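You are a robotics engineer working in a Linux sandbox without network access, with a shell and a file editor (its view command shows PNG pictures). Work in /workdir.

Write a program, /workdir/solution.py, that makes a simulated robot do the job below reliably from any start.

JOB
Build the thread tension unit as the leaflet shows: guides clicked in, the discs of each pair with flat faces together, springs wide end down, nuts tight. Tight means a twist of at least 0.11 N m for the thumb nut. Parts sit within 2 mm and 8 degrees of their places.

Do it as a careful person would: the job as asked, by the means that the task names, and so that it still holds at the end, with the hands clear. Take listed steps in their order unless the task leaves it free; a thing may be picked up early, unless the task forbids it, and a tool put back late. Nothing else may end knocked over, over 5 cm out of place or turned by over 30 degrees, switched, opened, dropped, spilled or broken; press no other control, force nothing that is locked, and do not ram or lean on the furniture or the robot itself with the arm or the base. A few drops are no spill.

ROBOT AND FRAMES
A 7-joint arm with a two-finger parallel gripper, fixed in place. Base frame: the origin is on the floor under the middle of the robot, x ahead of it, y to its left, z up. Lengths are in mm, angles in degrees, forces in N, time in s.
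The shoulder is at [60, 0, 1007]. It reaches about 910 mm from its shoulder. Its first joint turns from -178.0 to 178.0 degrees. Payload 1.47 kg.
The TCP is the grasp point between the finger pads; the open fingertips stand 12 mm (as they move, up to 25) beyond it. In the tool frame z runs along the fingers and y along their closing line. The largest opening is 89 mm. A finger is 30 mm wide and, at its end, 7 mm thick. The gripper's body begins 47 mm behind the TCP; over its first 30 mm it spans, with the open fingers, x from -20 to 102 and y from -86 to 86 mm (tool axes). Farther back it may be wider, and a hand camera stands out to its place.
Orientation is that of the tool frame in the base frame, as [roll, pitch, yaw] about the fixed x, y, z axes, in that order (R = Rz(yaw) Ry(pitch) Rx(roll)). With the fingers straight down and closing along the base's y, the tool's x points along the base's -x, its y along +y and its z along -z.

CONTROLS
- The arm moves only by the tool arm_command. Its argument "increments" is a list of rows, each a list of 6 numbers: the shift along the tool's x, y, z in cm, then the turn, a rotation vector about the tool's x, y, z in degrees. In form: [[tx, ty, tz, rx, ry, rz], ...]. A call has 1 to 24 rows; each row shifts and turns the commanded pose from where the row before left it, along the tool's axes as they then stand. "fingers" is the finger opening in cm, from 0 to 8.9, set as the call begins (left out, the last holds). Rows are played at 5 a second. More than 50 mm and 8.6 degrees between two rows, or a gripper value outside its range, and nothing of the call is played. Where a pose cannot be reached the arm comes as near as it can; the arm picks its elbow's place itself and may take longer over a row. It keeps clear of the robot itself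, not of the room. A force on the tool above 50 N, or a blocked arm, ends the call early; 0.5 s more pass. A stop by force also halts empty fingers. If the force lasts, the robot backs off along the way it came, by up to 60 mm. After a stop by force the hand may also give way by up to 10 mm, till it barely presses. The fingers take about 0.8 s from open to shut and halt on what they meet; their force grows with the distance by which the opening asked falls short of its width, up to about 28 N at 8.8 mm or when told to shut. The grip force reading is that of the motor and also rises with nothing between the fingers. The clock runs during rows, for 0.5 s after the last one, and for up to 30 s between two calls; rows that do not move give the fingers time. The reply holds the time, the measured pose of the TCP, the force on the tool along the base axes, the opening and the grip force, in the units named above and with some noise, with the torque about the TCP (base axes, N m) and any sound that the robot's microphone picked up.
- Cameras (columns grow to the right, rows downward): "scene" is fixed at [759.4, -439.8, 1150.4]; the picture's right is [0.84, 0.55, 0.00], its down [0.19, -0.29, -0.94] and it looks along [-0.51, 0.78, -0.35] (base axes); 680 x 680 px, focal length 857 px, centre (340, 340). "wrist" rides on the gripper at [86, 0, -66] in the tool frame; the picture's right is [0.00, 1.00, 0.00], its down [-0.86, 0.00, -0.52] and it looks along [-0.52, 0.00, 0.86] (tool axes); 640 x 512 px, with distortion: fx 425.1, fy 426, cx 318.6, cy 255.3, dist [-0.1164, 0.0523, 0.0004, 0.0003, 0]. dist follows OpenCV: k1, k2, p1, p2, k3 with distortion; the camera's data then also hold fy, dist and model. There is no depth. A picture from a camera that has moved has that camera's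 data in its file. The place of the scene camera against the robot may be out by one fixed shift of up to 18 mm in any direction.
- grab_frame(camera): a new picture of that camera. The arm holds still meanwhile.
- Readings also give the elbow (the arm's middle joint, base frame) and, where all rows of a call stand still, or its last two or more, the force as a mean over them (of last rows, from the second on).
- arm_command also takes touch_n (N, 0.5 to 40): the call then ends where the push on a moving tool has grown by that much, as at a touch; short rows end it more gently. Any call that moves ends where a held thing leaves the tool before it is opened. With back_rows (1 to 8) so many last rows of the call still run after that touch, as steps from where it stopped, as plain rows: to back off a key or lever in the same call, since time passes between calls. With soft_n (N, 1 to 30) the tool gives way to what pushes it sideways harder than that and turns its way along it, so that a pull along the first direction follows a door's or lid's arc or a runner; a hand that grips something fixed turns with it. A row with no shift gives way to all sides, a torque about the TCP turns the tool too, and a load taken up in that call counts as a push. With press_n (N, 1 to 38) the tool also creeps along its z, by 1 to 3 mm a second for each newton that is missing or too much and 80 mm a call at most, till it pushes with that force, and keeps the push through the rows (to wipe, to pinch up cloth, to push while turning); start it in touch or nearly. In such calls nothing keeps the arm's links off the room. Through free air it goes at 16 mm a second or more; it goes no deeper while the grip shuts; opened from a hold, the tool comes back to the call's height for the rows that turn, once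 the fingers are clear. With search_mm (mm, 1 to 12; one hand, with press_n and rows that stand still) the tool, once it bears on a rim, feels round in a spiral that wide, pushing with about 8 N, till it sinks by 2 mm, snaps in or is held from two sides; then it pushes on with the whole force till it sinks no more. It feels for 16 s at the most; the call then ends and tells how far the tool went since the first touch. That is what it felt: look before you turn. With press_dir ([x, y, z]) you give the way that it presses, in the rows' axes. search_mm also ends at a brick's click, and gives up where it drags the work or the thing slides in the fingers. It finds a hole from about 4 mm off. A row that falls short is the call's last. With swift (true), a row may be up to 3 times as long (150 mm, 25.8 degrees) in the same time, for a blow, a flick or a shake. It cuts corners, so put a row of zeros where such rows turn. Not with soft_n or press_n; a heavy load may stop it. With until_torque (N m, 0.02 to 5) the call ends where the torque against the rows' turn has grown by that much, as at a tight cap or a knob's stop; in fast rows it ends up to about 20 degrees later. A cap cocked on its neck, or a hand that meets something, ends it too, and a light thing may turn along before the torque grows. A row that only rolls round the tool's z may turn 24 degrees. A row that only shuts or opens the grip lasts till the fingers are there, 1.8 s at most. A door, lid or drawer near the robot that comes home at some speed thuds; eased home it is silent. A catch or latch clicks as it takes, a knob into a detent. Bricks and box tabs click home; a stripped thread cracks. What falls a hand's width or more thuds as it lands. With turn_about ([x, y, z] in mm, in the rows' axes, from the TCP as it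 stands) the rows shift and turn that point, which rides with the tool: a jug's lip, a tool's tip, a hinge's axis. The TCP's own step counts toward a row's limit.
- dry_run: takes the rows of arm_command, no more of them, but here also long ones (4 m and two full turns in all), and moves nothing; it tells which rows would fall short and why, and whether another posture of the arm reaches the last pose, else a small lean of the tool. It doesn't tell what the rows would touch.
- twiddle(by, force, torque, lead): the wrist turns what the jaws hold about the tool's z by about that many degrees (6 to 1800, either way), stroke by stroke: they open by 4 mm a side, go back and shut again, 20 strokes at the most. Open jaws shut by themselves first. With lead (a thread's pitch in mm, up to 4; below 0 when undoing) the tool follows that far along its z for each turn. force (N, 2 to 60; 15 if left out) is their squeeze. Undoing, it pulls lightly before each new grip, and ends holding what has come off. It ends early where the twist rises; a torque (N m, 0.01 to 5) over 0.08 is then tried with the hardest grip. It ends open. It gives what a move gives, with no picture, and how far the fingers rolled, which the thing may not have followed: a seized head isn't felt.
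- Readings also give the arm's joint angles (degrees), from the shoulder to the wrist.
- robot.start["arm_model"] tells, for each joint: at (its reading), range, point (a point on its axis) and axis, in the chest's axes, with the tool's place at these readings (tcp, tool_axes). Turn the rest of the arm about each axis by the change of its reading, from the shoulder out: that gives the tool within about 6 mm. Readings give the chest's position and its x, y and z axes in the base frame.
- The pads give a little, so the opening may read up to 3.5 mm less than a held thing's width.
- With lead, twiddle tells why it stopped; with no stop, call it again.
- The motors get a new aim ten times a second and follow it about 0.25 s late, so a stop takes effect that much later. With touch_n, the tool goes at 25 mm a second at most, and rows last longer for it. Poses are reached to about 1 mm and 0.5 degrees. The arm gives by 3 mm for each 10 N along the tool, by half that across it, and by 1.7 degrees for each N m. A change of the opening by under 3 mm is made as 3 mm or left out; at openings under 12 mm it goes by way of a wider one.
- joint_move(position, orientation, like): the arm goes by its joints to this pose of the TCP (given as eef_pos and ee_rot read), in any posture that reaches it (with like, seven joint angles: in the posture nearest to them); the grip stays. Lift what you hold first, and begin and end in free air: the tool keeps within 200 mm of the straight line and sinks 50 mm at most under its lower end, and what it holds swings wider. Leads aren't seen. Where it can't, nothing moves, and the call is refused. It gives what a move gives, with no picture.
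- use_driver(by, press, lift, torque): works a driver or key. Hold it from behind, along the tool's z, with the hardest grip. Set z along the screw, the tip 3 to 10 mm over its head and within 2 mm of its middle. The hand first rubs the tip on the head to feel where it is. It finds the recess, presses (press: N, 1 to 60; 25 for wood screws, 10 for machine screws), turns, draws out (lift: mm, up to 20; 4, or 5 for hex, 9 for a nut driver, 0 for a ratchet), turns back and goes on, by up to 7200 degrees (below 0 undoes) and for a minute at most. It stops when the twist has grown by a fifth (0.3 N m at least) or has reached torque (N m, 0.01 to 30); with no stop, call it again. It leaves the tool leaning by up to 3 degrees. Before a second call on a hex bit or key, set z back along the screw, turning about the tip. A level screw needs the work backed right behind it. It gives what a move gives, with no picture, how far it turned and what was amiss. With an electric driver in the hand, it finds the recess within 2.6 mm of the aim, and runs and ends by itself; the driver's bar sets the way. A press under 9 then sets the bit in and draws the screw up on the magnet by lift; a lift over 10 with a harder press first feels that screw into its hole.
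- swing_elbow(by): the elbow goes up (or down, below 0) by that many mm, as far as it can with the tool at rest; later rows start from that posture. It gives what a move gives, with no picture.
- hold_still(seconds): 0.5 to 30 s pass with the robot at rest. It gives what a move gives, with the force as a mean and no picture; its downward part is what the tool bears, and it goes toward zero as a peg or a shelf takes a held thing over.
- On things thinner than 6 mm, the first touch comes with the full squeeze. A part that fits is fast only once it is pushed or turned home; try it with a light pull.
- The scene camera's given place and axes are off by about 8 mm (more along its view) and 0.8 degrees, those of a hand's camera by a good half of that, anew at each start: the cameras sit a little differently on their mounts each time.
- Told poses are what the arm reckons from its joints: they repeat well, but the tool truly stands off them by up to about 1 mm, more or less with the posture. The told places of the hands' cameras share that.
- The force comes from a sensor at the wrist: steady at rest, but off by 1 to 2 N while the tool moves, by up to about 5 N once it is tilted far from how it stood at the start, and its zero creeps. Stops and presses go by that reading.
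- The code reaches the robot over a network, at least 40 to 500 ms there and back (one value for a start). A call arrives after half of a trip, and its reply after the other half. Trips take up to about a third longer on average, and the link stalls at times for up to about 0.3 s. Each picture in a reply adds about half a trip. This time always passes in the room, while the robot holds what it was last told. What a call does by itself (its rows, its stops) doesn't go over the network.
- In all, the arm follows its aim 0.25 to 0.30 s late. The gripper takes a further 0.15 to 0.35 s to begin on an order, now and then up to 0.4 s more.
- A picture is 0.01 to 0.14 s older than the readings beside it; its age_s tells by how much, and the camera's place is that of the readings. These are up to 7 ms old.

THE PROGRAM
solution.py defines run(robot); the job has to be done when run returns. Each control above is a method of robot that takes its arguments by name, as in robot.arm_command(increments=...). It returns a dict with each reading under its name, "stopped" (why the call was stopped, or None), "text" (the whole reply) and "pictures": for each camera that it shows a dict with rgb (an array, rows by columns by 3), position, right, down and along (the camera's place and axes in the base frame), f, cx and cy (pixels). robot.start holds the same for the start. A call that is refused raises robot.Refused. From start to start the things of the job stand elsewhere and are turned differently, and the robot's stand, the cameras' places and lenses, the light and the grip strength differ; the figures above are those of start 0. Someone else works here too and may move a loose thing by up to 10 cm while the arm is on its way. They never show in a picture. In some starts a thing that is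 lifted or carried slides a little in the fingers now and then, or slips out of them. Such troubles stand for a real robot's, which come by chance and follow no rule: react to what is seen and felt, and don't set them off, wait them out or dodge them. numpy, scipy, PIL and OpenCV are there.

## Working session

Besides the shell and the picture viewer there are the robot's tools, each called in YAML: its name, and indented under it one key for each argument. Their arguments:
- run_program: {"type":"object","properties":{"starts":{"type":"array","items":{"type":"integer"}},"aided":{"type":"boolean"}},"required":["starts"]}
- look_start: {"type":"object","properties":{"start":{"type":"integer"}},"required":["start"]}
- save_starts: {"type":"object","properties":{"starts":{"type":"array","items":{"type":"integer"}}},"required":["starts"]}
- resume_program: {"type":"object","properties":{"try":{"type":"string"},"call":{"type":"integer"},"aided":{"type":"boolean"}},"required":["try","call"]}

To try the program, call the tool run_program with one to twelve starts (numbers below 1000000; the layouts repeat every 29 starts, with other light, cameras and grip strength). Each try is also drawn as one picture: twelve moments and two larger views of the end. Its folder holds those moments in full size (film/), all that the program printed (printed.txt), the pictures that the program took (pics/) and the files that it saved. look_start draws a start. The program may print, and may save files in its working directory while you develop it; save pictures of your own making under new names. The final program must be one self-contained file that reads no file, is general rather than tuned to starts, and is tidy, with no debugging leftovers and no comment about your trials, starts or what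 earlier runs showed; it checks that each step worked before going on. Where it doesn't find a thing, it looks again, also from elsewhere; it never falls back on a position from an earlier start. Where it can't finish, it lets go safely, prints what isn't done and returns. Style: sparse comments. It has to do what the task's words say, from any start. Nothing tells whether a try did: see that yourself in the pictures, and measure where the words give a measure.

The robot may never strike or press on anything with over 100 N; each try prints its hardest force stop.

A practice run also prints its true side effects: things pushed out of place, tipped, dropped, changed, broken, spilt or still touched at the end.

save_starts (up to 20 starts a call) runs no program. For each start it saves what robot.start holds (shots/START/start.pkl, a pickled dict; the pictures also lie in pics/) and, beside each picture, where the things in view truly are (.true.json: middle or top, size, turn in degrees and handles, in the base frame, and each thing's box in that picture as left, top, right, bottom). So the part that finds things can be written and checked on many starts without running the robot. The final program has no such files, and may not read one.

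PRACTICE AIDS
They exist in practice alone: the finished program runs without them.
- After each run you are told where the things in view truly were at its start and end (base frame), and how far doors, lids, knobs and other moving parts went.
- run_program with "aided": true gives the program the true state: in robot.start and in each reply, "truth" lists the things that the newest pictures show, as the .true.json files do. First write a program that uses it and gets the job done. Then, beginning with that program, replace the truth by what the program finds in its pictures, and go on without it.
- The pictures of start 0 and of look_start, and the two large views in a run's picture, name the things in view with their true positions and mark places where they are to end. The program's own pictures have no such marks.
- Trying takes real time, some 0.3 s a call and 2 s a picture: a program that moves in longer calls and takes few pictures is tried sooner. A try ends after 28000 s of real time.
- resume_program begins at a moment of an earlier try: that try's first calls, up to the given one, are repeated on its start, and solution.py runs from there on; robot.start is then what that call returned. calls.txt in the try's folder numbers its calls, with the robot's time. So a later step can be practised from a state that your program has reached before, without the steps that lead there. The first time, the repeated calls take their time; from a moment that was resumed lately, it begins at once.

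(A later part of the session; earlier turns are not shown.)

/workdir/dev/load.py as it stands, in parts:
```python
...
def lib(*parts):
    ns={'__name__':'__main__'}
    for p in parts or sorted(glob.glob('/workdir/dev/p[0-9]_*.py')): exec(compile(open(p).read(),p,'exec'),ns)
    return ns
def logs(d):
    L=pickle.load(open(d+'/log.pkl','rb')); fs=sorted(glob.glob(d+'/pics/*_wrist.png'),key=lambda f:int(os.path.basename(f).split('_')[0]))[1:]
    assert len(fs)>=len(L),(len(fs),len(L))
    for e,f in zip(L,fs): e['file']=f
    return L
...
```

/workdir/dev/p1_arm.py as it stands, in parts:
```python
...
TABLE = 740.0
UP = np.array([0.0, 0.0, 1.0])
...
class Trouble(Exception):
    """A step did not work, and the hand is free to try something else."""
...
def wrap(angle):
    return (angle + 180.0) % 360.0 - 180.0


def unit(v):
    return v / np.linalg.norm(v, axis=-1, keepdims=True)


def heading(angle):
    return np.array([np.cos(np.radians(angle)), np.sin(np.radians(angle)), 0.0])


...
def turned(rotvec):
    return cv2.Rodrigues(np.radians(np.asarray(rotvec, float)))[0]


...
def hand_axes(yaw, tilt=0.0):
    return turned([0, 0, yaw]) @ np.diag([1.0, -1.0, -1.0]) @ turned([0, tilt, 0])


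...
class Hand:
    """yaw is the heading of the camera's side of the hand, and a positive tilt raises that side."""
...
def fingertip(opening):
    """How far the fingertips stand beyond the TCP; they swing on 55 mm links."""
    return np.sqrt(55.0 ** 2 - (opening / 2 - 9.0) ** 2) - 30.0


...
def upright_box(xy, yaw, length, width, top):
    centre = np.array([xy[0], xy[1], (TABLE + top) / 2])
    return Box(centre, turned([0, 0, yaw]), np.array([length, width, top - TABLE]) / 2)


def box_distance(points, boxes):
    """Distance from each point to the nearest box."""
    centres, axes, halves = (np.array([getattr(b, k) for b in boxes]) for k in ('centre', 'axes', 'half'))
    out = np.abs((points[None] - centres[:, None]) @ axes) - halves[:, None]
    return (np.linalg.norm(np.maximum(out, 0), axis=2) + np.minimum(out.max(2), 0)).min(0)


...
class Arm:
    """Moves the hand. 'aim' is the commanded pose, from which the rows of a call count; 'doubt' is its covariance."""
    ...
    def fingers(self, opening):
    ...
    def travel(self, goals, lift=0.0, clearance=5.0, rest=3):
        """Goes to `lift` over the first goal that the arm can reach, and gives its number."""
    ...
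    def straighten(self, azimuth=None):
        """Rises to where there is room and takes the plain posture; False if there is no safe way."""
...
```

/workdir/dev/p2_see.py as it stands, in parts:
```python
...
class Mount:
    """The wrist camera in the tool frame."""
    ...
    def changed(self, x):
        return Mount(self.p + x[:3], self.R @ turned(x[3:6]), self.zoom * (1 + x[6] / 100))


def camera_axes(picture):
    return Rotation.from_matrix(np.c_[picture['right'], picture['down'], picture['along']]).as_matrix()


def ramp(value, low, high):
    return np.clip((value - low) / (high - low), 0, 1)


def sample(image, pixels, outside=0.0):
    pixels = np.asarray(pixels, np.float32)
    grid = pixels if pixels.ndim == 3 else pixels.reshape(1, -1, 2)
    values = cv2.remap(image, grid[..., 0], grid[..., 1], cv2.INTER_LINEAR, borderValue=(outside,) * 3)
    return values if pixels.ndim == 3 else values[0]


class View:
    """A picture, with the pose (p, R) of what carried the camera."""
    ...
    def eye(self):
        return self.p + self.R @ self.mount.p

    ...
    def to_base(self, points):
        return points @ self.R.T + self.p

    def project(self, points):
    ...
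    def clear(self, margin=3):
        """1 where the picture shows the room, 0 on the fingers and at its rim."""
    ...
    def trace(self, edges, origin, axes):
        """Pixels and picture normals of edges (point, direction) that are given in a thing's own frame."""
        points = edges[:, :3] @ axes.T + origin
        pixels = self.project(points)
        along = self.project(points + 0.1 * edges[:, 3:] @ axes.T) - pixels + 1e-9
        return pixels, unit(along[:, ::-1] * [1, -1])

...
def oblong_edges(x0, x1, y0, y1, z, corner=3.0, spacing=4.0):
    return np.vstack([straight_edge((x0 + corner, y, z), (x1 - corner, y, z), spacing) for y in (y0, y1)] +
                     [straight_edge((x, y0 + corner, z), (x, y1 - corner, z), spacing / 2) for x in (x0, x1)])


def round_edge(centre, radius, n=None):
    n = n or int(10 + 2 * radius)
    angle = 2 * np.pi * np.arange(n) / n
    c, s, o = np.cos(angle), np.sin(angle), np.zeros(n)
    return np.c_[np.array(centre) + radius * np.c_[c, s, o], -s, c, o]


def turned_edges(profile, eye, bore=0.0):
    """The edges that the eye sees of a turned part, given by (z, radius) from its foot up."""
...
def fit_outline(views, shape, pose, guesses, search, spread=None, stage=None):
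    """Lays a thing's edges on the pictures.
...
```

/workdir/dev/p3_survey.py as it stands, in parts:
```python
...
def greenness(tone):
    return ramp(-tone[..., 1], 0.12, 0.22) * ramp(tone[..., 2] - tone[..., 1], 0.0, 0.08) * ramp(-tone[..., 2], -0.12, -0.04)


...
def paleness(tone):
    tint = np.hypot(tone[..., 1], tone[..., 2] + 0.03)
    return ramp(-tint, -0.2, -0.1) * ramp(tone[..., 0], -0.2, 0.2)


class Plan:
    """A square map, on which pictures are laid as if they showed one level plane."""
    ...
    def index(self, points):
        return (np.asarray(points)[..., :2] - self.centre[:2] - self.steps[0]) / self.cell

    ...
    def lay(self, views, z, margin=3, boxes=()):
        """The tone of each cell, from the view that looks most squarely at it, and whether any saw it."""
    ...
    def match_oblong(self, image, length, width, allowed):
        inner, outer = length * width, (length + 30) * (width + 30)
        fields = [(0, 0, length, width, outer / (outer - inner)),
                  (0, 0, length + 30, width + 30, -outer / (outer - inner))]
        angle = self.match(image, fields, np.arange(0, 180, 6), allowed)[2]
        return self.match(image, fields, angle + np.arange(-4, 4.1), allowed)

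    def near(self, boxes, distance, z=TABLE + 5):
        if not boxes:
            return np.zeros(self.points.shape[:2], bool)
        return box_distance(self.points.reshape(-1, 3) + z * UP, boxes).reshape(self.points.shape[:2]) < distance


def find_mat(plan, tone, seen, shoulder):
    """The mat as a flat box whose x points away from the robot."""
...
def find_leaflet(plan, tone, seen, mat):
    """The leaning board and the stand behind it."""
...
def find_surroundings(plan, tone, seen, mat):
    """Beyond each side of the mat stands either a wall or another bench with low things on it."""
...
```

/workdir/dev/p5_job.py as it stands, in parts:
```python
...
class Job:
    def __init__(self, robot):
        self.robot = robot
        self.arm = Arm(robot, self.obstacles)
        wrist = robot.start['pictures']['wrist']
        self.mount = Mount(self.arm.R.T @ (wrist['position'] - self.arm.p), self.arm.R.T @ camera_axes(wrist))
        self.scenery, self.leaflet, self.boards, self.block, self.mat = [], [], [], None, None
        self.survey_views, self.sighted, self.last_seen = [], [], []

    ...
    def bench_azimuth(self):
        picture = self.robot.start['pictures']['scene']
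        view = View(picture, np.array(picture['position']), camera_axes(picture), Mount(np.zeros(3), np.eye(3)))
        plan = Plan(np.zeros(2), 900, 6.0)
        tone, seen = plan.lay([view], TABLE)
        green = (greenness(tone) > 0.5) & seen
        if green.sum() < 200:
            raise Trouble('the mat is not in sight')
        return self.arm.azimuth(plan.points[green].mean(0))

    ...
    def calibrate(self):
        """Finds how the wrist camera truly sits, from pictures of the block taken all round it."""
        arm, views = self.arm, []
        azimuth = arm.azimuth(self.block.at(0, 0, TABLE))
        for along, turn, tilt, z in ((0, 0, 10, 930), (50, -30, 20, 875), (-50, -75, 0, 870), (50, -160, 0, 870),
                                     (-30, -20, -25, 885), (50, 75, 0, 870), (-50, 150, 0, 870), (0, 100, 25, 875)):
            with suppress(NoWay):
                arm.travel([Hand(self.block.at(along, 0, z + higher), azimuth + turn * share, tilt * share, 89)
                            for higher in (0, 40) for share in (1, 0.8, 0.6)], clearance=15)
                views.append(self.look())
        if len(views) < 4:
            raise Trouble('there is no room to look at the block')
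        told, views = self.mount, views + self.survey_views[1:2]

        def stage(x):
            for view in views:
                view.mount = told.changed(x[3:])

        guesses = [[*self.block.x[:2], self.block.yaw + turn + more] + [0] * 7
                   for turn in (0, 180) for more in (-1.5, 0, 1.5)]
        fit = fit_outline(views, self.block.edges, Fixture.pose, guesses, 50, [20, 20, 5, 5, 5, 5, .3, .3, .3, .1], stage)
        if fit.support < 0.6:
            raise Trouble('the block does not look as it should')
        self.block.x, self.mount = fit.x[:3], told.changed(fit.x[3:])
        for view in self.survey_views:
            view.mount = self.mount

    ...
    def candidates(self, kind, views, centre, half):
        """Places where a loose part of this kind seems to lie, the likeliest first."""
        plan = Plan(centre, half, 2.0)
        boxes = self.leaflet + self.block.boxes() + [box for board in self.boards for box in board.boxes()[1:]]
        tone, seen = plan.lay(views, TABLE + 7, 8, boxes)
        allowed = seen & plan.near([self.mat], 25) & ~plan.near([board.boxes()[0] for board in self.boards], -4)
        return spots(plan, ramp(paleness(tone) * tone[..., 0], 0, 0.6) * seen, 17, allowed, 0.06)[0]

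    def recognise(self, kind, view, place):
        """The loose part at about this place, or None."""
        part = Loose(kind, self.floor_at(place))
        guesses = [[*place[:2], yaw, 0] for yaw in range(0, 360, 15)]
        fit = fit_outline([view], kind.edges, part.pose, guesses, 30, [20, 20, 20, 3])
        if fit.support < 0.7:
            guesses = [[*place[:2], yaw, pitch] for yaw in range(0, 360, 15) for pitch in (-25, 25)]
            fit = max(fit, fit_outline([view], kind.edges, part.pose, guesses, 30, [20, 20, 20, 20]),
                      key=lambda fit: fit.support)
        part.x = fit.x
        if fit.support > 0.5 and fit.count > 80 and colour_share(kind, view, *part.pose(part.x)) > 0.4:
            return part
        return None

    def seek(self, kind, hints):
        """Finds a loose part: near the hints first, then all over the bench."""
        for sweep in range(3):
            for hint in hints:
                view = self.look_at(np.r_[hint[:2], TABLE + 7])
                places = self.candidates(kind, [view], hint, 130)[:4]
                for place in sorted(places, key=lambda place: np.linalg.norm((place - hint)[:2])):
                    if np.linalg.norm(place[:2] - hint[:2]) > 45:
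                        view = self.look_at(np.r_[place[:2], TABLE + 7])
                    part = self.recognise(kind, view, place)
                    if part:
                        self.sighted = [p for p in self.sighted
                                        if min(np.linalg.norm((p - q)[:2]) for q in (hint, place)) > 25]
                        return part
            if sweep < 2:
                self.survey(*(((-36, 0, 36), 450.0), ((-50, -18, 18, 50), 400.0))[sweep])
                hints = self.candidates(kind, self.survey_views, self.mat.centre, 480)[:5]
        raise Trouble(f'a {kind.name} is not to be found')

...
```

View /workdir/start0/pics/000_scene.png

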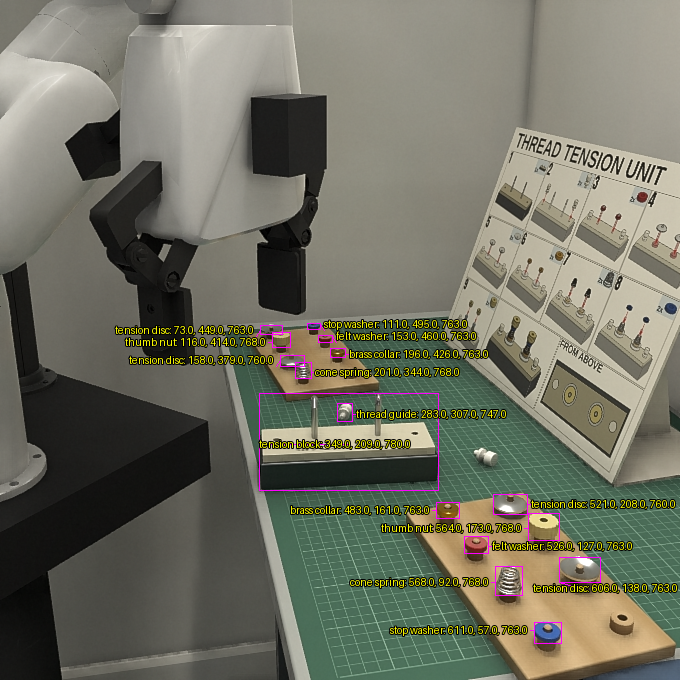

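```bash
cd /workdir && cat dev/load.py dev/t22.py dev/tr.py dev/an.py; ls runs | tail -40; cat dev/t24.py
```

```text
import glob,pickle,os,sys,numpy as np,cv2
np.set_printoptions(precision=2,suppress=True,linewidth=170)
def lib(*parts):
    ns={'__name__':'__main__'}
    for p in parts or sorted(glob.glob('/workdir/dev/p[0-9]_*.py')): exec(compile(open(p).read(),p,'exec'),ns)
    return ns
def logs(d):
    L=pickle.load(open(d+'/log.pkl','rb')); fs=sorted(glob.glob(d+'/pics/*_wrist.png'),key=lambda f:int(os.path.basename(f).split('_')[0]))[1:]
    assert len(fs)>=len(L),(len(fs),len(L))
    for e,f in zip(L,fs): e['file']=f
    return L
def pic(e):
    p=dict(e['pic']); p['rgb']=cv2.imread(e['file'])[...,::-1].copy(); return p
def view(ns,e,mount=None):
    p=pic(e)
    if mount is None: mount=ns['Mount'](e['R'].T@(p['position']-e['p']),e['R'].T@ns['camera_axes'](p))
    v=ns['View'](p,e['p'],e['R'],mount,e['opening']); return v
def old(ns,f,mount=None):
    d=pickle.load(open(f,'rb')); p=d['pic']; r=d['r']
    P=np.array(r['eef_pos']); R=ns['Rotation'].from_euler('xyz',r['ee_rot'],degrees=True).as_matrix()
    if mount is None: mount=ns['Mount'](R.T@(p['position']-P),R.T@ns['camera_axes'](p))
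    return ns['View'](p,P,R,mount,r['gripper_width'])
def things(e):
    T=e['truth']; return T if isinstance(T,list) else (T or {}).get('things',[])
def draw(v,sets,s=2,box=None,g=0.75):
    im=((np.clip(v.rgb[...,::-1],0,255)/255)**g*255).astype(np.uint8); im=cv2.resize(im,None,fx=s,fy=s,interpolation=cv2.INTER_CUBIC)
    for P in sets:
        for u in v.project(P): cv2.circle(im,tuple((((u+.5)*s-.5)*16).astype(int)),14,(255,0,255),-1,cv2.LINE_AA,4)
    if box is not None:
        x,y,w,h=[int(k*s) for k in box]; im=cv2.copyMakeBorder(im,h,h,w,w,0)[y+h:y+2*h,x+w:x+2*w]
    return im
def sheet(ims,cols,out='/workdir/dev/m1.png'):
    ims=list(ims)+[np.zeros_like(ims[0])]*(-len(ims)%cols)
    cv2.imwrite(out,np.concatenate([np.concatenate(ims[i:i+cols],1) for i in range(0,len(ims),cols)],0))
def lview(ns,e,mount=None):
    return ns['View'](pic(e),e['p'],e['R'],mount or ns['Mount'](*e['mount']),e['opening'])
def rundir(k): return glob.glob(f'/workdir/runs/{k}*')[0]
def fixtures(ns,e):
    K={k.name:k for k in ns['STACK']}
    bl=ns['Block'](e['block'][0][:2],e['block'][0][2]); bl.guides=set(e['block'][1]); bl.stacks={k:[K[q] for q in s] for k,s in e['block'][2].items()}
    bs=[]
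    for x,parts in e['boards']:
        b=ns['Board'](x[:2],x[2],ns['BOARD_ORDERS'][0]); b.parts={k:K.get(q) for k,q in parts.items()}; bs.append(b)
    return bl,bs
import sys,json,re; sys.path.insert(0,'dev')
from load import *
ns=lib(); Job=ns['Job']
class R: pass
def job(d):
    L=logs(d); s=int(d.split('start')[1]); r=R(); r.start=pickle.load(open(f'shots/{s}/start.pkl','rb')); j=Job(r)
    j.mount=ns['Mount'](*L[-1]['mount']); j.azimuth=j.bench_azimuth()
    j.survey_views=[lview(ns,e,j.mount) for e in L[:3]]
    return j,L
if __name__=='__main__':
  for d in sorted(glob.glob('runs/01[57]_start*')):
    if not os.path.exists(d+'/log.pkl') or 'start13' in d: continue
    j,L=job(d); j.block=j.map_bench(); j.block.x=L[-1]['block'][0]
    G=ns['GUIDE']; plan=ns['Plan'](j.mat.centre,480,2.0)
    boxes=j.leaflet+j.block.boxes()+[box for board in j.boards for box in board.boxes()[1:]]
    tone,seen=plan.lay(j.survey_views,747,8,boxes); allowed=seen&plan.near([j.mat],25)&~plan.near([b.boxes()[0] for b in j.boards],-4)
    P,S=ns['spots'](plan,ns['ramp'](ns['paleness'](tone)*tone[...,0],0,.6)*seen,17,allowed,.06)
    out=[]
    for p,s in list(zip(P,S))[:6]:
        p=p+747*ns['UP']; vs=[v for v in j.survey_views if ns['sample'](v.clear(8),v.project(p))[0]>.99]; v=min(vs,key=lambda v:np.linalg.norm(v.eye-p))
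        part=ns['Loose'](G,740); f=ns['fit_outline']([v],G.edges,part.pose,[[*p[:2],y,0] for y in range(0,360,30)],6,[20,20,20,1])
        out.append(f'({p[0]:.0f},{p[1]:.0f}) {s:.2f}/{f.support:.2f}')
    sweep=min(ns['hand_room'](j.block.post(sd,835),ns['hand_axes'](y),36,j.leaflet+j.scenery) for sd in (1,-1) for y in range(0,360,10))
    print(d[9:],*out,'| sweep',round(sweep))
import sys,re,pickle,glob; sys.path.insert(0,'/workdir/dev')
from load import *
d=glob.glob(f'/workdir/runs/{sys.argv[1]}*')[0]; a=int(sys.argv[2]) if len(sys.argv)>2 else 0; b=int(sys.argv[3]) if len(sys.argv)>3 else 10**6
L=pickle.load(open(d+'/log.pkl','rb')); cur=-1; kind='guide'
for l in open(d+'/trace.txt'):
    l=re.sub(r' +',' ',l.rstrip()).replace('[ ','[').replace(' ]',']')
    if l.startswith('== fit_part'): kind=l.split("'")[1].split()[-1]; kind={'washer':l.split("'")[1]}.get(kind,kind)
    m=re.match(r'#\d+ pic(\d+)',l)
    if m:
        cur=int(m[1]); e=L[cur]; T=[t for t in things(e) if kind in t['name'] and np.linalg.norm(np.array(t['centre'])-e['p'])<130]
        T=sorted(T,key=lambda t:np.linalg.norm(np.array(t['centre'])-e['p']-30*e['R'][:,2]))[:1]
        l+=''.join(f" | true {[int(c) for c in t['centre']]} tilt {t['tilt']} tool {((np.array(t['centre'])-e['p'])@e['R']).round(1).tolist()}" for t in T)
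    if a<=cur<=b: print(l[:330])
import sys,re,pickle,glob; sys.path.insert(0,'/workdir/dev')
from load import *
for d in sorted(glob.glob(f'/workdir/runs/{sys.argv[1]}*')):
    print('#####',d.split('/')[-1]); step=''; pic=''; out=[]; touches=0
    for l in open(d+'/trace.txt'):
        l=re.sub(r' +',' ',l.rstrip()).replace('[ ','[').replace(' ]',']').strip()
        if l.startswith('=='): step=re.sub(r"[\[\]',]|fit_part |call ",'',l[3:]); continue
        m=re.match(r'#\d+ (pic\d+)',l)
        if m: pic=m[1]; continue
        m=re.match(r'fit (\w+) \[(.*)\] ([\d.]+) (\d+)',l); say=None
        if m:
            x=np.array(m[2].split(),float); s=float(m[3])
            if m[1]=='measure_held' and (abs(x[0])>0.9 or abs(x[1])>3 or s<0.45): say=l
            if m[1]=='seated' and (abs(x[0])>1.6 or s<0.4): say=l
            if m[1] in('refit','calibrate','pick_loose','recognise') and s<0.62: say=l
        elif 'lowered' in l:
            if touches: say=f'probes {touches+1}'
            touches=0
        elif ("'touch_n': 5.5" in l or "'touch_n': 4}" in l and 'guide' in step) and 'TOUCH' in l: touches+=1
        elif 'TROUBLE' in l or 'Error' in l or 'limit' in l or 'left' in l or 'heard' in l and 'snap' not in l or 'NOTE' in l: say=l[:220]
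        if say: print(' ',step,'|',pic,say)
002_start1
004_start0
005_start0
006_start0
007_start0
008_start0
009_start12
009_start16
009_start25
009_start3
009_start6
009_start8
010_start0
011_start0
012_start0
013_start0
014_start0
015_start1
015_start2
015_start3
015_start4
015_start5
015_start8
016_start5
017_start10
017_start11
017_start12
017_start13
017_start14
017_start15
017_start16
017_start6
017_start7
017_start9
import sys; sys.path.insert(0,'dev')
from load import *
from collections import defaultdict
ns=lib(); ST=ns['STACK']; UP=ns['UP']
def sits(kind,view,foot):
    pose=lambda x,view:(foot+x,np.eye(3))
    fit=ns['fit_outline']([view],kind.edges,pose,[[0,0,0]],2,[.1,.1,.15])
    return fit.support,fit.x[2],ns['colour_share'](kind,view,foot+fit.x,np.eye(3)),np.hypot(*fit.x[:2])
res=defaultdict(list); ims=defaultdict(list)
for d in sorted(glob.glob('runs/01[457]_start*')):
    if not os.path.exists(d+'/log.pkl'): continue
    L=logs(d); prev=''
    for i,e in enumerate(L):
        if e['name'].endswith('fit_part') and e['p'][2]>850 and L[i-1]['p'][2]>850 and L[i-1]['name'].endswith('fit_part'):
            bl,_=fixtures(ns,e); side=min((1,-1),key=lambda s:np.linalg.norm(bl.post(s)[:2]-e['p'][:2])); k=len(bl.stacks[side]); v=lview(ns,e)
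            r=sits(ST[k],v,bl.post(side,ns['PLATE']+ST[k].seat)); res[ST[k].name,'+'].append(r); ims[k].append((r[0],d,i,side))
            if k<6: res[ST[k+1].name,'-'].append(sits(ST[k+1],v,bl.post(side,ns['PLATE']+ST[k+1].seat)))
for k,r in res.items():
    r=np.array(r); print(k,len(r),'sup',np.percentile(r[:,0],[0,10,50,90,100]),'z',np.percentile(r[:,1],[0,50,100]),'col',np.percentile(r[:,2],[0,50,100]),'xy',r[:,3].max().round(1))
out=[]
for k in range(7):
    for s,d,i,side in (min(ims[k]),sorted(ims[k])[len(ims[k])//2]):
        e=logs(d)[i]; bl,_=fixtures(ns,e); v=lview(ns,e); foot=bl.post(side,ns['PLATE']+ST[k].seat); u=v.project(foot+3*UP)
        out.append(draw(v,[ST[k].edges(v.eye-foot)[:,:3]+foot],2,(u[0]-55,u[1]-65,110,120)))
sheet(out[::2]+out[1::2],7)
```

```bash
cd /workdir && cat > dev/t25.py <<'E'
import sys,re; sys.path.insert(0,'dev')
from load import *
ns=lib()
for d in sorted(glob.glob('runs/01[457]_start*')):
    if not os.path.exists(d+'/log.pkl'): continue
    L=logs(d); T=open(d+'/trace.txt').read()
    if T.count('twi')<6: continue
    rolled=re.findall(r"'fingers rolled': ([^,}]*)",T)
    y=[round(ns['hand_angles'](e['R'])[0]) for e in L[-6:]]
    print(d[5:],[round(ns['wrap'](a-b)) for a,b in ((y[1],y[0]),(y[5],y[4]))],rolled)
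E
python dev/t25.py; grep -n "twi" runs/017_start7/trace.txt | cut -c1-400; grep -n -i "twiddle" runs/017_start7/calls.txt | head -3; ls runs/017_start7 runs/017_start7/film; grep -h "lowered\|twi" runs/017_start1[02]/trace.txt | tail -8 | cut -c1-200
```

```text
014_start0 [-6, -134] ['1060.0', '900.0', '182.0', '1080.0', '900.0', '323.0']
015_start1 [3, 20] ['1050.0', '900.0', '362.0', '1050.0', '900.0', '217.0']
015_start2 [-131, 34] ['1090.0', '900.0', '143.0', '1040.0', '900.0', '242.0']
015_start4 [-121, -132] ['1090.0', '900.0', '132.0', '1090.0', '900.0', '143.0']
015_start8 [-171, -137] ['1100.0', '900.0', '140.0', '1110.0', '900.0', '143.0']
017_start10 [38, -130] ['1060.0', '900.0', '217.0', '1090.0', '900.0', '132.0']
017_start12 [-131, -127] ['1110.0', '900.0', '144.0', '1100.0', '880.0', '144.0']
017_start14 [-95, -134] ['1050.0', '900.0', '308.0', '1060.0', '930.0', '145.0']
017_start16 [-144, -30] ['871.0', '910.0', '360.0', '1090.0', '900.0', '182.0']
017_start7 [-12, -9] ['871.0', '920.0', '362.0', '1070.0', '900.0', '182.0']
335:  #511 twi {'by': 1800} [516.8, 273.5, 839.1] F [-0.33, -0.47, 0.37] w 34.4  {'fingers rolled': 871.0, 'strokes': 7}
336:  #512 twi {'by': 1800} [516.3, 273.5, 835.9] F [-0.09, -0.58, 0.74] w 34.4  {'fingers rolled': 920.0, 'strokes': 6}
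337:  #513 twi {'by': 1800} [516.5, 273.5, 834.7] F [-0.19, -0.06, 0.73] w 34.4 the twist at the wrist rose to the torque asked for {'fingers rolled': 362.0, 'strokes': 5}
352:  #531 twi {'by': 1800} [470.8, 231.0, 838.4] F [-0.42, 0.03, 0.77] w 34.4  {'fingers rolled': 1070.0, 'strokes': 7}
353:  #532 twi {'by': 1800} [470.7, 231.1, 836.3] F [-0.59, 0.03, 0.85] w 34.4  {'fingers rolled': 900.0, 'strokes': 6}
354:  #533 twi {'by': 1800} [471.0, 231.5, 836.6] F [-0.47, -0.11, 1.07] w 34.4 the twist at the wrist rose to the torque asked for {'fingers rolled': 182.0, 'strokes': 4}
511:511 678.0 s twiddle
512:512 739.0 s twiddle
513:513 782.6 s twiddle
runs/017_start7:
calls.txt
film
film.png
log.pkl
pics
printed.txt
solution.py
trace.txt

runs/017_start7/film:
00_0s.png
01_42s.png
02_68s.png
03_103s.png
04_146s.png
05_187s.png
06_262s.png
07_327s.png
08_450s.png
09_678s.png
10_783s.png
11_960s.png
   lowered [407.01 368.32 843.  ] 5.6
   lowered [369.63 418.01 843.  ] 5.8
  #511 twi {'by': 1800} [406.4, 367.9, 835.8] F [-0.34, 0.21, -0.04] w 34.5  {'fingers rolled': 1110.0, 'strokes': 7}
  #512 twi {'by': 1800} [406.6, 368.1, 832.6] F [-0.42, 0.11, -0.08] w 33.9  {'fingers rolled': 900.0, 'strokes': 6}
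  #513 twi {'by': 1800} [406.5, 368.4, 831.7] F [-0.42, -0.12, 0.02] w 33.9 the twist at the wrist rose to the torque asked for {'fingers rolled': 144.0, 'strokes': 3}
  #531 twi {'by': 1800} [370.2, 417.8, 839.7] F [-0.23, -0.19, -0.1] w 34.5  {'fingers rolled': 1100.0, 'strokes': 7}
  #532 twi {'by': 1800} [369.7, 417.4, 836.1] F [-0.62, -0.11, 0.18] w 34.5  {'fingers rolled': 880.0, 'strokes': 6}
  #533 twi {'by': 1800} [369.7, 417.4, 835.6] F [-0.53, -0.09, 0.1] w 34.5 the twist at the wrist rose to the torque asked for {'fingers rolled': 144.0, 'strokes': 3}
```

```bash
cd /workdir && cat > dev/p4_things.py <<'E'


# ---------------------------------------------------------------- the kit

@dataclass(frozen=True)
class Kind:
    """A turned part, the way up that it is fitted. Heights count from its foot.

    rims: (height, radius) of its edges. grip: where the fingertips hold it. peg: its foot over the table while it
    is on its peg. seat, release: its foot over the block's plate when fitted and when let go.
    """
    name: str
    width: float
    height: float
    rims: tuple
    bore: float = 0.0
    grip: float = 0.0
    peg: float = 21.0
    seat: float = 0.0
    release: float = 0.0

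    def edges(self, eye):
        return turned_edges(self.rims, eye, self.bore)


GUIDE = Kind('guide', 14, 24, ((0, 1.8), (1.2, 3), (7, 3), (7, 7), (10, 7), (12, 4), (14.2, 4), (16, 7), (23.7, 7)),
             seat=-7.0)
FELT = Kind('felt washer', 18, 5, ((0.2, 8.85), (4.8, 8.8)), 3.4, grip=-1.0, release=2.5)
LOWER = Kind('lower disc', 30, 5, ((0, 14.8), (1.5, 15)), grip=-2.5, peg=18.0, seat=2.2, release=4.5)
UPPER = Kind('upper disc', 30, 5, ((3.2, 14.8), (4.8, 15)), grip=0.0, seat=7.2, release=9.0)
COLLAR = Kind('brass collar', 18.6, 5, ((0.2, 9.3), (4.9, 9.1)), 3.4, grip=-1.0, seat=9.2, release=15.0)
SPRING = Kind('cone spring', 20, 15, ((1.3, 9.4), (15, 5.8)), grip=-2.0, seat=14.2, release=16.5)
STOP = Kind('stop washer', 18, 4, ((0, 8.8), (3.6, 8.8)), 3.4, grip=-1.5, seat=29.0, release=31.0)
NUT = Kind('thumb nut', 24, 14, ((3.6, 11.7), (13.8, 11.6)), 3.3, grip=2.0, seat=33.0, release=38.4)
STACK = (FELT, LOWER, UPPER, COLLAR, SPRING, STOP, NUT)

PLATE, POST_TOP, POST_X, HOLE_X = TABLE + 35.6, TABLE + 80, 31.0, 68.0
BOARD_ORDERS = (((UPPER, NUT, LOWER, SPRING), (STOP, FELT, COLLAR, None)),
                ((None, UPPER, NUT, LOWER), (STOP, SPRING, FELT, COLLAR)))


def likeness(kind, tone):
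    """How well each colour suits a kind of part, from 0 to 1."""
    red, blue = tone[..., 1], tone[..., 2]
    if kind is FELT:
        return ramp(red, 0.3, 0.5) * ramp(blue, -0.35, -0.2)
    if kind is STOP:
        return ramp(blue, 0.15, 0.3)
    if kind is COLLAR:
        return ramp(-blue, 0.3, 0.45) * ramp(-red, -0.55, -0.4) * ramp(-blue - 2 * red, -0.1, 0.05)
    if kind is NUT:
        return ramp(-blue - 2 * red, 0.0, 0.08) * ramp(-blue, 0.1, 0.18) * ramp(red, -0.1, -0.03)
    return paleness(tone) if kind is GUIDE else ramp(-np.hypot(red, blue), -0.2, -0.1)


def colour_share(kind, view, foot, axes):
    """How much of a part, at this pose, shows the colour of its kind."""
    z, r = np.array(kind.rims).T
    points = np.vstack([round_edge((0, 0, h), 0.75 * np.interp(h, z, r), 10)[:, :3]
                        for h in np.linspace(z[0], z[-1], 7)[1:-1]])
    pixels = view.project(points @ axes.T + foot)
    shown = sample(view.clear(1), pixels) > 0.99
    return float(likeness(kind, sample(view.tone, pixels[shown])).mean()) if shown.sum() > 5 else 0.0


def sits(kind, view, foot):
    """Whether the picture shows such a part, upright, with its foot there."""
    fit = fit_outline([view], kind.edges, lambda x, view: (foot + x, np.eye(3)), [[0, 0, 0]], 2, [0.1, 0.1, 0.15])
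    return fit.support > 0.45 and np.abs(fit.x).max() < 3 and colour_share(kind, view, foot + fit.x, np.eye(3)) > 0.55


def shifted(edges, by):
    return edges + np.r_[by, 0, 0, 0]


class Fixture:
    """A thing that stands flat on the table. x: its place, its turn, and how much higher it seems to the arm."""
    NAME = LENGTH = WIDTH = TOP = colour = None

    def __init__(self, place, yaw):
        self.x = np.array([place[0], place[1], yaw, 0.0])

    @classmethod
    def find(cls, plan, views, allowed):
        tone, seen = plan.lay(views, cls.TOP, 30)
        score, place, yaw = plan.match_oblong(cls.colour(tone) * seen, cls.LENGTH, cls.WIDTH, allowed)
        if score < 0.45:
            raise Trouble(f'the {cls.NAME} is not in sight')
        return cls(place, yaw)

    @staticmethod
    def pose(x, view=None):
        return np.array([x[0], x[1], TABLE + x[3]]), turned([0, 0, x[2]])

    @property
    def yaw(self):
        return self.x[2]

    @property
    def middle(self):
        return self.at(0, 0, self.TOP)

    def at(self, x, y, z):
        origin, axes = self.pose(self.x)
        return origin + axes @ [x, y, z - TABLE]

    def box(self, x, y, length, width, top):
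        return upright_box(self.at(x, y, top), self.yaw, length, width, top + self.x[3])

    def refit(self, view, search=12):
        """Measures its place anew; False if it is not about where it was."""
        guesses = [self.x + [0, 0, turn, 0] for turn in (0, -1.5, 1.5)]
        fit = fit_outline([view], self.edges, self.pose, guesses, search, [3, 3, 0.3, 0.2])
        if fit.support < 0.4 or fit.count < 40 or abs(fit.x[3]) > 4:
            return False
        self.x = fit.x
        return True


class Block(Fixture):
    NAME, LENGTH, WIDTH, TOP, colour = 'block', 164.0, 55.0, PLATE, staticmethod(paleness)

    def __init__(self, place, yaw):
        super().__init__(place, yaw)
        self.guides = set()
        self.stacks = {1: [], -1: []}

    def post(self, side, z=POST_TOP):
        return self.at(side * POST_X, 0, z)

    def hole(self, side, z=PLATE):
        return self.at(side * HOLE_X, 0, z)

    def stack_top(self, side):
        return PLATE + max([kind.seat + kind.height for kind in self.stacks[side]], default=0)

    def edges(self, eye):
        edges = [oblong_edges(-82, 82, -31, 24, PLATE - TABLE)]
        for side in (1, -1):
            if side not in self.guides:
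                edges.append(round_edge((side * HOLE_X, 0, PLATE - TABLE), 3.4, 20))
            foot, top = np.array([side * POST_X, 0, self.stack_top(side) - TABLE + 4]), POST_TOP - TABLE
            if foot[2] < top - 5:
                post = turned_edges(((0, 3), (top - foot[2] - 1, 3), (top - foot[2], 2)), eye - foot)
                upright, tip = post[:, 5] > 0.5, post[:, 2] == top - foot[2]
                edges.append(shifted(np.r_[post[upright][::4], post[tip]], foot))
        return np.vstack(edges)

    def boxes(self):
        boxes = [self.box(0, 0, 170, 64, PLATE)]
        boxes += [self.box(side * HOLE_X, 0, 14, 14, PLATE + 18.5) for side in self.guides]
        for side, stack in self.stacks.items():
            boxes.append(self.box(side * POST_X, 0, 6, 6, POST_TOP))
            boxes += [self.box(side * POST_X, 0, kind.width, kind.width, PLATE + kind.seat + kind.height)
                      for kind in stack]
        return boxes


class Board(Fixture):
    """A peg board; 'parts' tells what is still on which peg, once that is known."""
    NAME, LENGTH, WIDTH, TOP, colour = 'peg board', 215.0, 115.0, TABLE + 11, staticmethod(woodiness)

    def __init__(self, place, yaw):
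        super().__init__(place, yaw)
        self.parts = {}

    def foot(self, peg, kind):
        return self.at(*peg, TABLE + kind.peg)

    def edges(self, eye):
        edges = [oblong_edges(-self.LENGTH / 2, self.LENGTH / 2, -self.WIDTH / 2, self.WIDTH / 2, self.TOP - TABLE)]
        for peg, kind in self.parts.items():
            if kind:
                foot = np.array([*peg, kind.peg])
                edges.append(shifted(turned_edges(kind.rims, eye - foot, kind.bore if kind is NUT else 0), foot))
        return np.vstack(edges)

    def boxes(self):
        boxes = [self.box(0, 0, self.LENGTH, self.WIDTH, self.TOP if self.parts else TABLE + 36)]
        for peg, kind in self.parts.items():
            width, top = (kind.width, max(kind.peg + kind.height, 28)) if kind else (12, 28)
            boxes.append(self.box(*peg, width, width, TABLE + top))
        return boxes

    def read(self, view):
        """Tells from the colours on the pegs which way round the board lies and what is where; False if unclear."""
        plan = Plan(self.x, 140, 1.5)
        tone, seen = plan.lay([view], TABLE + 25, 10)
        colours = {kind: cv2.dilate(cv2.blur(likeness(kind, tone) * seen.astype(np.float32), (7, 7)), np.ones((11, 11)))
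                   for kind in (FELT, STOP, COLLAR)}

        def score(board):
            return sum(sample(colours[kind], plan.index(board.foot(peg, kind)))[0]
                       for peg, kind in board.parts.items() if kind in colours)

        options = []
        for turn, order in product((0, 180), BOARD_ORDERS):
            options.append(Board(self.x, self.yaw + turn))
            options[-1].parts = {(55 * i - 82.5, 60 * j - 30.0): kind
                                 for j, row in enumerate(order) for i, kind in enumerate(row)}
        second, best = sorted(options, key=score)[-2:]
        if score(best) < score(second) + 0.4 or not best.refit(view):
            return False
        self.x, self.parts = best.x, best.parts
        return True


def spots(plan, image, size, allowed, least):
    """Places where the image holds a patch of about this size, the clearest first."""
    sigma = 0.3 * size / plan.cell
    blur = cv2.GaussianBlur(image.astype(np.float32), (0, 0), sigma)
    xy = np.gradient(np.gradient(blur, axis=0), axis=1)
    xx, yy = (np.gradient(np.gradient(blur, axis=k), axis=k) for k in (1, 0))
    roundness = -sigma ** 2 * ((xx + yy) / 2 + np.hypot((xx - yy) / 2, xy))
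    peaks = (roundness == cv2.dilate(roundness, np.ones((2 * int(2 * sigma) + 1,) * 2))) & (roundness > least) & allowed
    return list(plan.points[peaks][np.argsort(-roundness[peaks])])


@dataclass
class Loose:
    """A part that rests on a level floor. x: its middle, and the heading and rise of its axis from foot to top."""
    kind: Kind
    floor: float
    x: np.ndarray = None

    def pose(self, x, view=None):
        axes = turned([0, 0, x[2]]) @ turned([0, 90 - x[3], 0])
        z, r = np.array(self.kind.rims).T
        lowest = ((z - self.kind.height / 2) * axes[2, 2] - r * np.hypot(*axes[:2, 2])).min()
        return np.array([x[0], x[1], self.floor - lowest]) - axes[:, 2] * self.kind.height / 2, axes

    def along(self, height):
        foot, axes = self.pose(self.x)
        return foot + height * axes[:, 2]

    @property
    def centre(self):
        return self.along(self.kind.height / 2)


@dataclass
class Held:
    """A part between the fingers. x: the tool's x and z of its middle, and its turn about the tool's y."""
    kind: Kind
    x: np.ndarray

    def in_tool(self, x):
        axes = turned([0, 180 + x[2], 0])
        return np.array([x[0], 0, x[1]]) - axes[:, 2] * self.kind.height / 2, axes

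    def upright(self, foot, yaw):
        """The hand pose at which the part stands upright with its foot there."""
        tilt = -wrap(self.x[2])
        return Hand(foot - hand_axes(yaw, tilt) @ self.in_tool(self.x)[0], yaw, tilt)

    def measure(self, view):
        """Sees whether the part has slid in the fingers; True if by much. Its distance from the camera is kept."""
        sight = unit(self.x[:2] - view.mount.p[[0, 2]])

        def slid(change):
            return self.x + [change[0] * sight[1], -change[0] * sight[0], change[1]]

        def pose(change, view):
            foot, axes = self.in_tool(slid(change))
            return view.to_base(foot), view.R @ axes

        fit = fit_outline([view], self.kind.edges, pose, [[0, 0]], 24, [5, 1.0])
        shift, turn = np.abs(fit.x) > [0.9, 3.0 if self.kind is GUIDE else 7.0]
        if fit.support < 0.5 or not (shift or turn):
            return False
        self.x = slid(fit.x * [1, turn])
        return turn or abs(fit.x[0]) > 3


@dataclass
class Pinch:
    """A way to take a loose part: by the spot at this height of its axis, which comes to the tool's x = across."""
    height: float
    width: float
    opening: float
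    turn: float
    tilt: float = 0.0
    across: float = 0.0

    def depth(self, part):
        """How far the spot lies behind the fingertips when these are just over the floor."""
        sine, cosine = np.sin(np.radians(self.tilt)), np.cos(np.radians(self.tilt))
        return (part.along(self.height)[2] - part.floor - 1 - (15 * np.sign(self.tilt) + self.across) * sine) / cosine

    def hand(self, part):
        R = hand_axes(part.x[2] + self.turn, self.tilt)
        p = part.along(self.height) - R @ [self.across, 0, fingertip(self.width) - self.depth(part)]
        return Hand(p, part.x[2] + self.turn, self.tilt, self.opening)


BY_THE_HEAD = [Pinch(21.0, 14, opening, 180, 50, -9) for opening in (26, 20)]
E
cat > dev/p5_bench.py <<'E'


# ---------------------------------------------------------------- finding things

SWEEPS = (((-36, 0, 36), 450.0), ((-45, -15, 15, 45), 370.0))


def apart(a, b):
    return float(np.hypot(a[0] - b[0], a[1] - b[1]))


class Bench:
    """What stands on and round the bench, and the looking that finds it. 'sighted' holds places of loose guides."""

    def __init__(self, robot):
        self.robot = robot
        self.arm = Arm(robot, self.obstacles)
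        wrist = robot.start['pictures']['wrist']
        self.mount = Mount(self.arm.R.T @ (wrist['position'] - self.arm.p), self.arm.R.T @ camera_axes(wrist))
        self.azimuth = self.mat = self.block = None
        self.scenery, self.leaflet, self.boards, self.sighted = [], [], [], []

    def fixtures(self):
        return self.boards + [self.block] if self.block else []

    def obstacles(self):
        robot = upright_box(self.arm.chain.shoulder, 0, 150, 150, 1100)
        boxes = [robot] + self.scenery + self.leaflet + [box for thing in self.fixtures() for box in thing.boxes()]
        return boxes + [upright_box(place, 0, 26, 26, TABLE + 15) for place in self.sighted]

    def look(self):
        picture = self.robot.grab_frame(camera='wrist')['pictures']['wrist']
        return View(picture, self.arm.p, self.arm.R, self.mount, self.arm.opening)

    def look_at(self, point, distance=170.0, side=0.0, opening=89):
        """A picture of a point, from about this far and this much round from the robot's side."""
        goals = []
        for farther, turn, tilt in product((0, 60, 140), (0, 45, -45, 90, -90, 135, -135, 180), (25, 40, 5)):
            yaw = self.arm.azimuth(point) + side + turn
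            offset = self.mount.p + self.mount.R @ [0, -0.05, 1] * (distance + farther)
            goals.append(Hand(point - hand_axes(yaw, tilt) @ offset, yaw, tilt, opening))
        self.arm.travel(goals, clearance=15)
        return self.look()

    def survey(self, turns, reach):
        views = []
        for yaw in self.azimuth + np.array(turns):
            with suppress(NoWay):
                self.arm.travel([Hand(self.arm.chain.shoulder + r * heading(yaw) + 83 * UP, yaw, 35, 89)
                                 for r in (reach, reach - 40, reach - 80)])
                views.append(self.look())
        return views

    def face_the_mat(self):
        for _ in range(3):
            picture = self.robot.grab_frame(camera='scene')['pictures']['scene']
            view = View(picture, np.array(picture['position']), camera_axes(picture), Mount(np.zeros(3), np.eye(3)))
            plan = Plan(np.zeros(2), 900, 6.0)
            tone, seen = plan.lay([view], TABLE)
            green = (greenness(tone) > 0.5) & seen
            if green.sum() > 200:
                self.azimuth = self.arm.azimuth(plan.points[green].mean(0))
                far = self.arm.chain.shoulder + 1050 * heading(self.azimuth)
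                self.scenery = [upright_box(far, self.azimuth, 1000, 2000, 1040)]
                self.arm.straighten()
                return
            self.arm.straighten()
        raise Trouble('the mat is not in sight')

    def map_out(self, views):
        """Finds the furniture and the boards in pictures of the whole bench, and gives the block as they show it."""
        shoulder = self.arm.chain.shoulder
        plan = Plan(shoulder + 450 * heading(self.azimuth), 600, 3.0)
        tone, seen = plan.lay(views, TABLE, 30)
        self.mat = find_mat(plan, tone, seen, shoulder)
        self.leaflet = find_leaflet(plan, tone, seen, self.mat)
        self.scenery = find_surroundings(plan, tone, seen, self.mat)
        allowed = plan.near([self.mat], 10) & ~plan.near(self.leaflet[:2], 20)
        first = Board.find(plan, views, allowed)
        self.boards = [first, Board.find(plan, views, allowed & ~plan.near(first.boxes(), 40))]
        return Block.find(plan, views, allowed)

    def calibrate(self, overview):
        """Finds how the wrist camera truly sits, from pictures of the block taken all round it."""
        block, told, views = self.block, self.mount, [overview]
        azimuth = self.arm.azimuth(block.middle)
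        for along, turn, tilt, z in ((0, 0, 10, 930), (50, -30, 20, 875), (-50, -75, 0, 870), (50, -160, 0, 870),
                                     (-30, -20, -25, 885), (50, 75, 0, 870), (-50, 150, 0, 870), (0, 100, 25, 875)):
            with suppress(NoWay):
                self.arm.travel([Hand(block.at(along, 0, z + higher), azimuth + turn * share, tilt * share, 89)
                                 for higher in (0, 40) for share in (1, 0.8, 0.6)], clearance=15)
                views.append(self.look())
        if len(views) < 5:
            raise Trouble('there is no room to look at the block')

        def stage(x):
            for view in views:
                view.mount = told.changed(x[3:])

        guesses = [[*block.x[:2], block.yaw + turn + more] + [0] * 7 for turn in (0, 180) for more in (-1.5, 0, 1.5)]
        fit = fit_outline(views, block.edges, lambda x, view: block.pose([*x[:3], 0]), guesses, 50,
                          [20, 20, 5, 5, 5, 5, 0.3, 0.3, 0.3, 0.1], stage)
        if fit.support < 0.6:
            raise Trouble('the block does not look as it should')
        block.x[:3], self.mount = fit.x[:3], told.changed(fit.x[3:])

    def locate(self, fixture, opening=89):
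        """Takes a good look at a fixture, which may be a hand's width from where it was thought to be."""
        plan = Plan(fixture.x, 260, 2.5)
        for side in (0, 60, -60):
            with suppress(Trouble):
                view = self.look_at(fixture.middle, 270, side, opening)
                found = fixture.find(plan, [view], np.linalg.norm(plan.points - plan.centre, axis=2) < 125)
                fixture.x[:3] = *found.x[:2], found.yaw + 180 * (abs(wrap(found.yaw - fixture.yaw)) > 90)
                if fixture.read(view) if isinstance(fixture, Board) and not fixture.parts else fixture.refit(view):
                    return
        raise Trouble(f'the {fixture.NAME} does not look as it should')

    def get_bearings(self):
        self.face_the_mat()
        for sweeps in (SWEEPS[:1], SWEEPS[::-1], SWEEPS):
            views = [view for sweep in sweeps for view in self.survey(*sweep)]
            try:
                self.block = self.map_out(views)
                self.calibrate(min(views, key=lambda view: apart(view.eye, self.block.x)))
                for view in views:
                    view.mount = self.mount
                self.map_out(views)
                for board in self.boards:
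                    self.locate(board)
                self.sighted = self.candidates(GUIDE, views, self.mat.centre, 480, 0.15)[:3]
                return
            except Trouble as trouble:
                reason = trouble
        raise reason

    def floor_at(self, place):
        """The height of the level surface there."""
        nearest = min(self.fixtures(), key=lambda thing: apart(thing.x, place))
        on = [thing.middle[2] for thing in self.fixtures()
              if box_distance(np.r_[place[:2], TABLE + 5][None], thing.boxes()[:1]) < 0]
        return max(on, default=TABLE + nearest.x[3] / 2)

    def candidates(self, kind, views, centre, half, least=0.06):
        """Places where a loose part of this kind seems to lie, the likeliest first."""
        plan = Plan(centre, half, 2.0)
        boxes = self.leaflet + self.block.boxes() + [box for board in self.boards for box in board.boxes()[1:]]
        tone, seen = plan.lay(views, TABLE + 7, 8, boxes)
        allowed = seen & plan.near([self.mat], 25) & ~plan.near([board.boxes()[0] for board in self.boards], -4)
        return spots(plan, ramp(paleness(tone) * tone[..., 0], 0, 0.6) * seen, 17, allowed, least)

    def recognise(self, kind, view, place):
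        """The loose part at about this place, or None."""
        part = Loose(kind, self.floor_at(place))
        guesses = [[*place[:2], yaw, 0] for yaw in range(0, 360, 15)]
        fit = fit_outline([view], kind.edges, part.pose, guesses, 30, [20, 20, 20, 3])
        if fit.support < 0.7:
            guesses = [[*place[:2], yaw, pitch] for yaw in range(0, 360, 15) for pitch in (-25, 25)]
            fit = max(fit, fit_outline([view], kind.edges, part.pose, guesses, 30, [20, 20, 20, 20]),
                      key=lambda fit: fit.support)
        part.x = fit.x
        if fit.support > 0.5 and fit.count > 80 and colour_share(kind, view, *part.pose(part.x)) > 0.4:
            return part
        return None

    def search_near(self, kind, hint, side, tried):
        view = self.look_at(np.r_[hint[:2], TABLE + 7], side=side)
        self.sighted = [place for place in self.sighted if apart(place, hint) > 30]
        for place in sorted(self.candidates(kind, [view], hint, 130)[:4], key=lambda place: apart(place, hint)):
            if all(apart(place, other) > 12 for other in tried):
                tried.append(place)
                if apart(place, hint) > 45:
                    view = self.look_at(np.r_[place[:2], TABLE + 7], side=side)
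                part = self.recognise(kind, view, place)
                if part:
                    others = self.candidates(GUIDE, [view], part.x, 90, 0.15)
                    self.sighted = [place for place in self.sighted if all(apart(place, p) > 20 for p in others)]
                    self.sighted = [place for place in self.sighted + others if apart(place, part.x) > 13]
                    return part
        return None

    def seek(self, kind, hints):
        """Finds a loose part: near the hints first, then all over the bench."""
        for sweep, side in ((None, 0), (SWEEPS[1], 0), (SWEEPS[0], 60)):
            if sweep:
                hints = self.candidates(kind, self.survey(*sweep), self.mat.centre, 480)[:4]
            tried = []
            for hint in hints:
                with suppress(NoWay):
                    part = self.search_near(kind, hint, side, tried)
                    if part:
                        return part
        raise Lost(f'a {kind.name} is not to be found')

    def free_places(self):
        """Places on the mat with room round them and at a handy distance, the best first."""
        cells = Plan(self.mat.centre, 380, 20.0).points.reshape(-1, 3)
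        cells = cells[(np.abs((cells - self.mat.centre) @ self.mat.axes)[:, :2] < self.mat.half[:2] - 50).all(1)]
        reach = np.linalg.norm((cells - self.arm.chain.shoulder)[:, :2], axis=1)
        worth = np.minimum(box_distance(cells + (TABLE + 10) * UP, self.obstacles()), 80) - 0.1 * np.abs(reach - 450)
        places = []
        for cell in cells[np.argsort(-worth)[:150]]:
            if all(apart(cell, place) > 35 for place in places):
                places.append(cell)
        return places
E
git -C /workdir status >/dev/null 2>&1; mv dev/p5_job.py dev/old/p5_job_ctx3.py; ls dev/old
```

```text
dbg.py
p1_arm.py
p2_see.py
p3_survey.py
p4_things.py
p5_job.py
p5_job_ctx3.py
```

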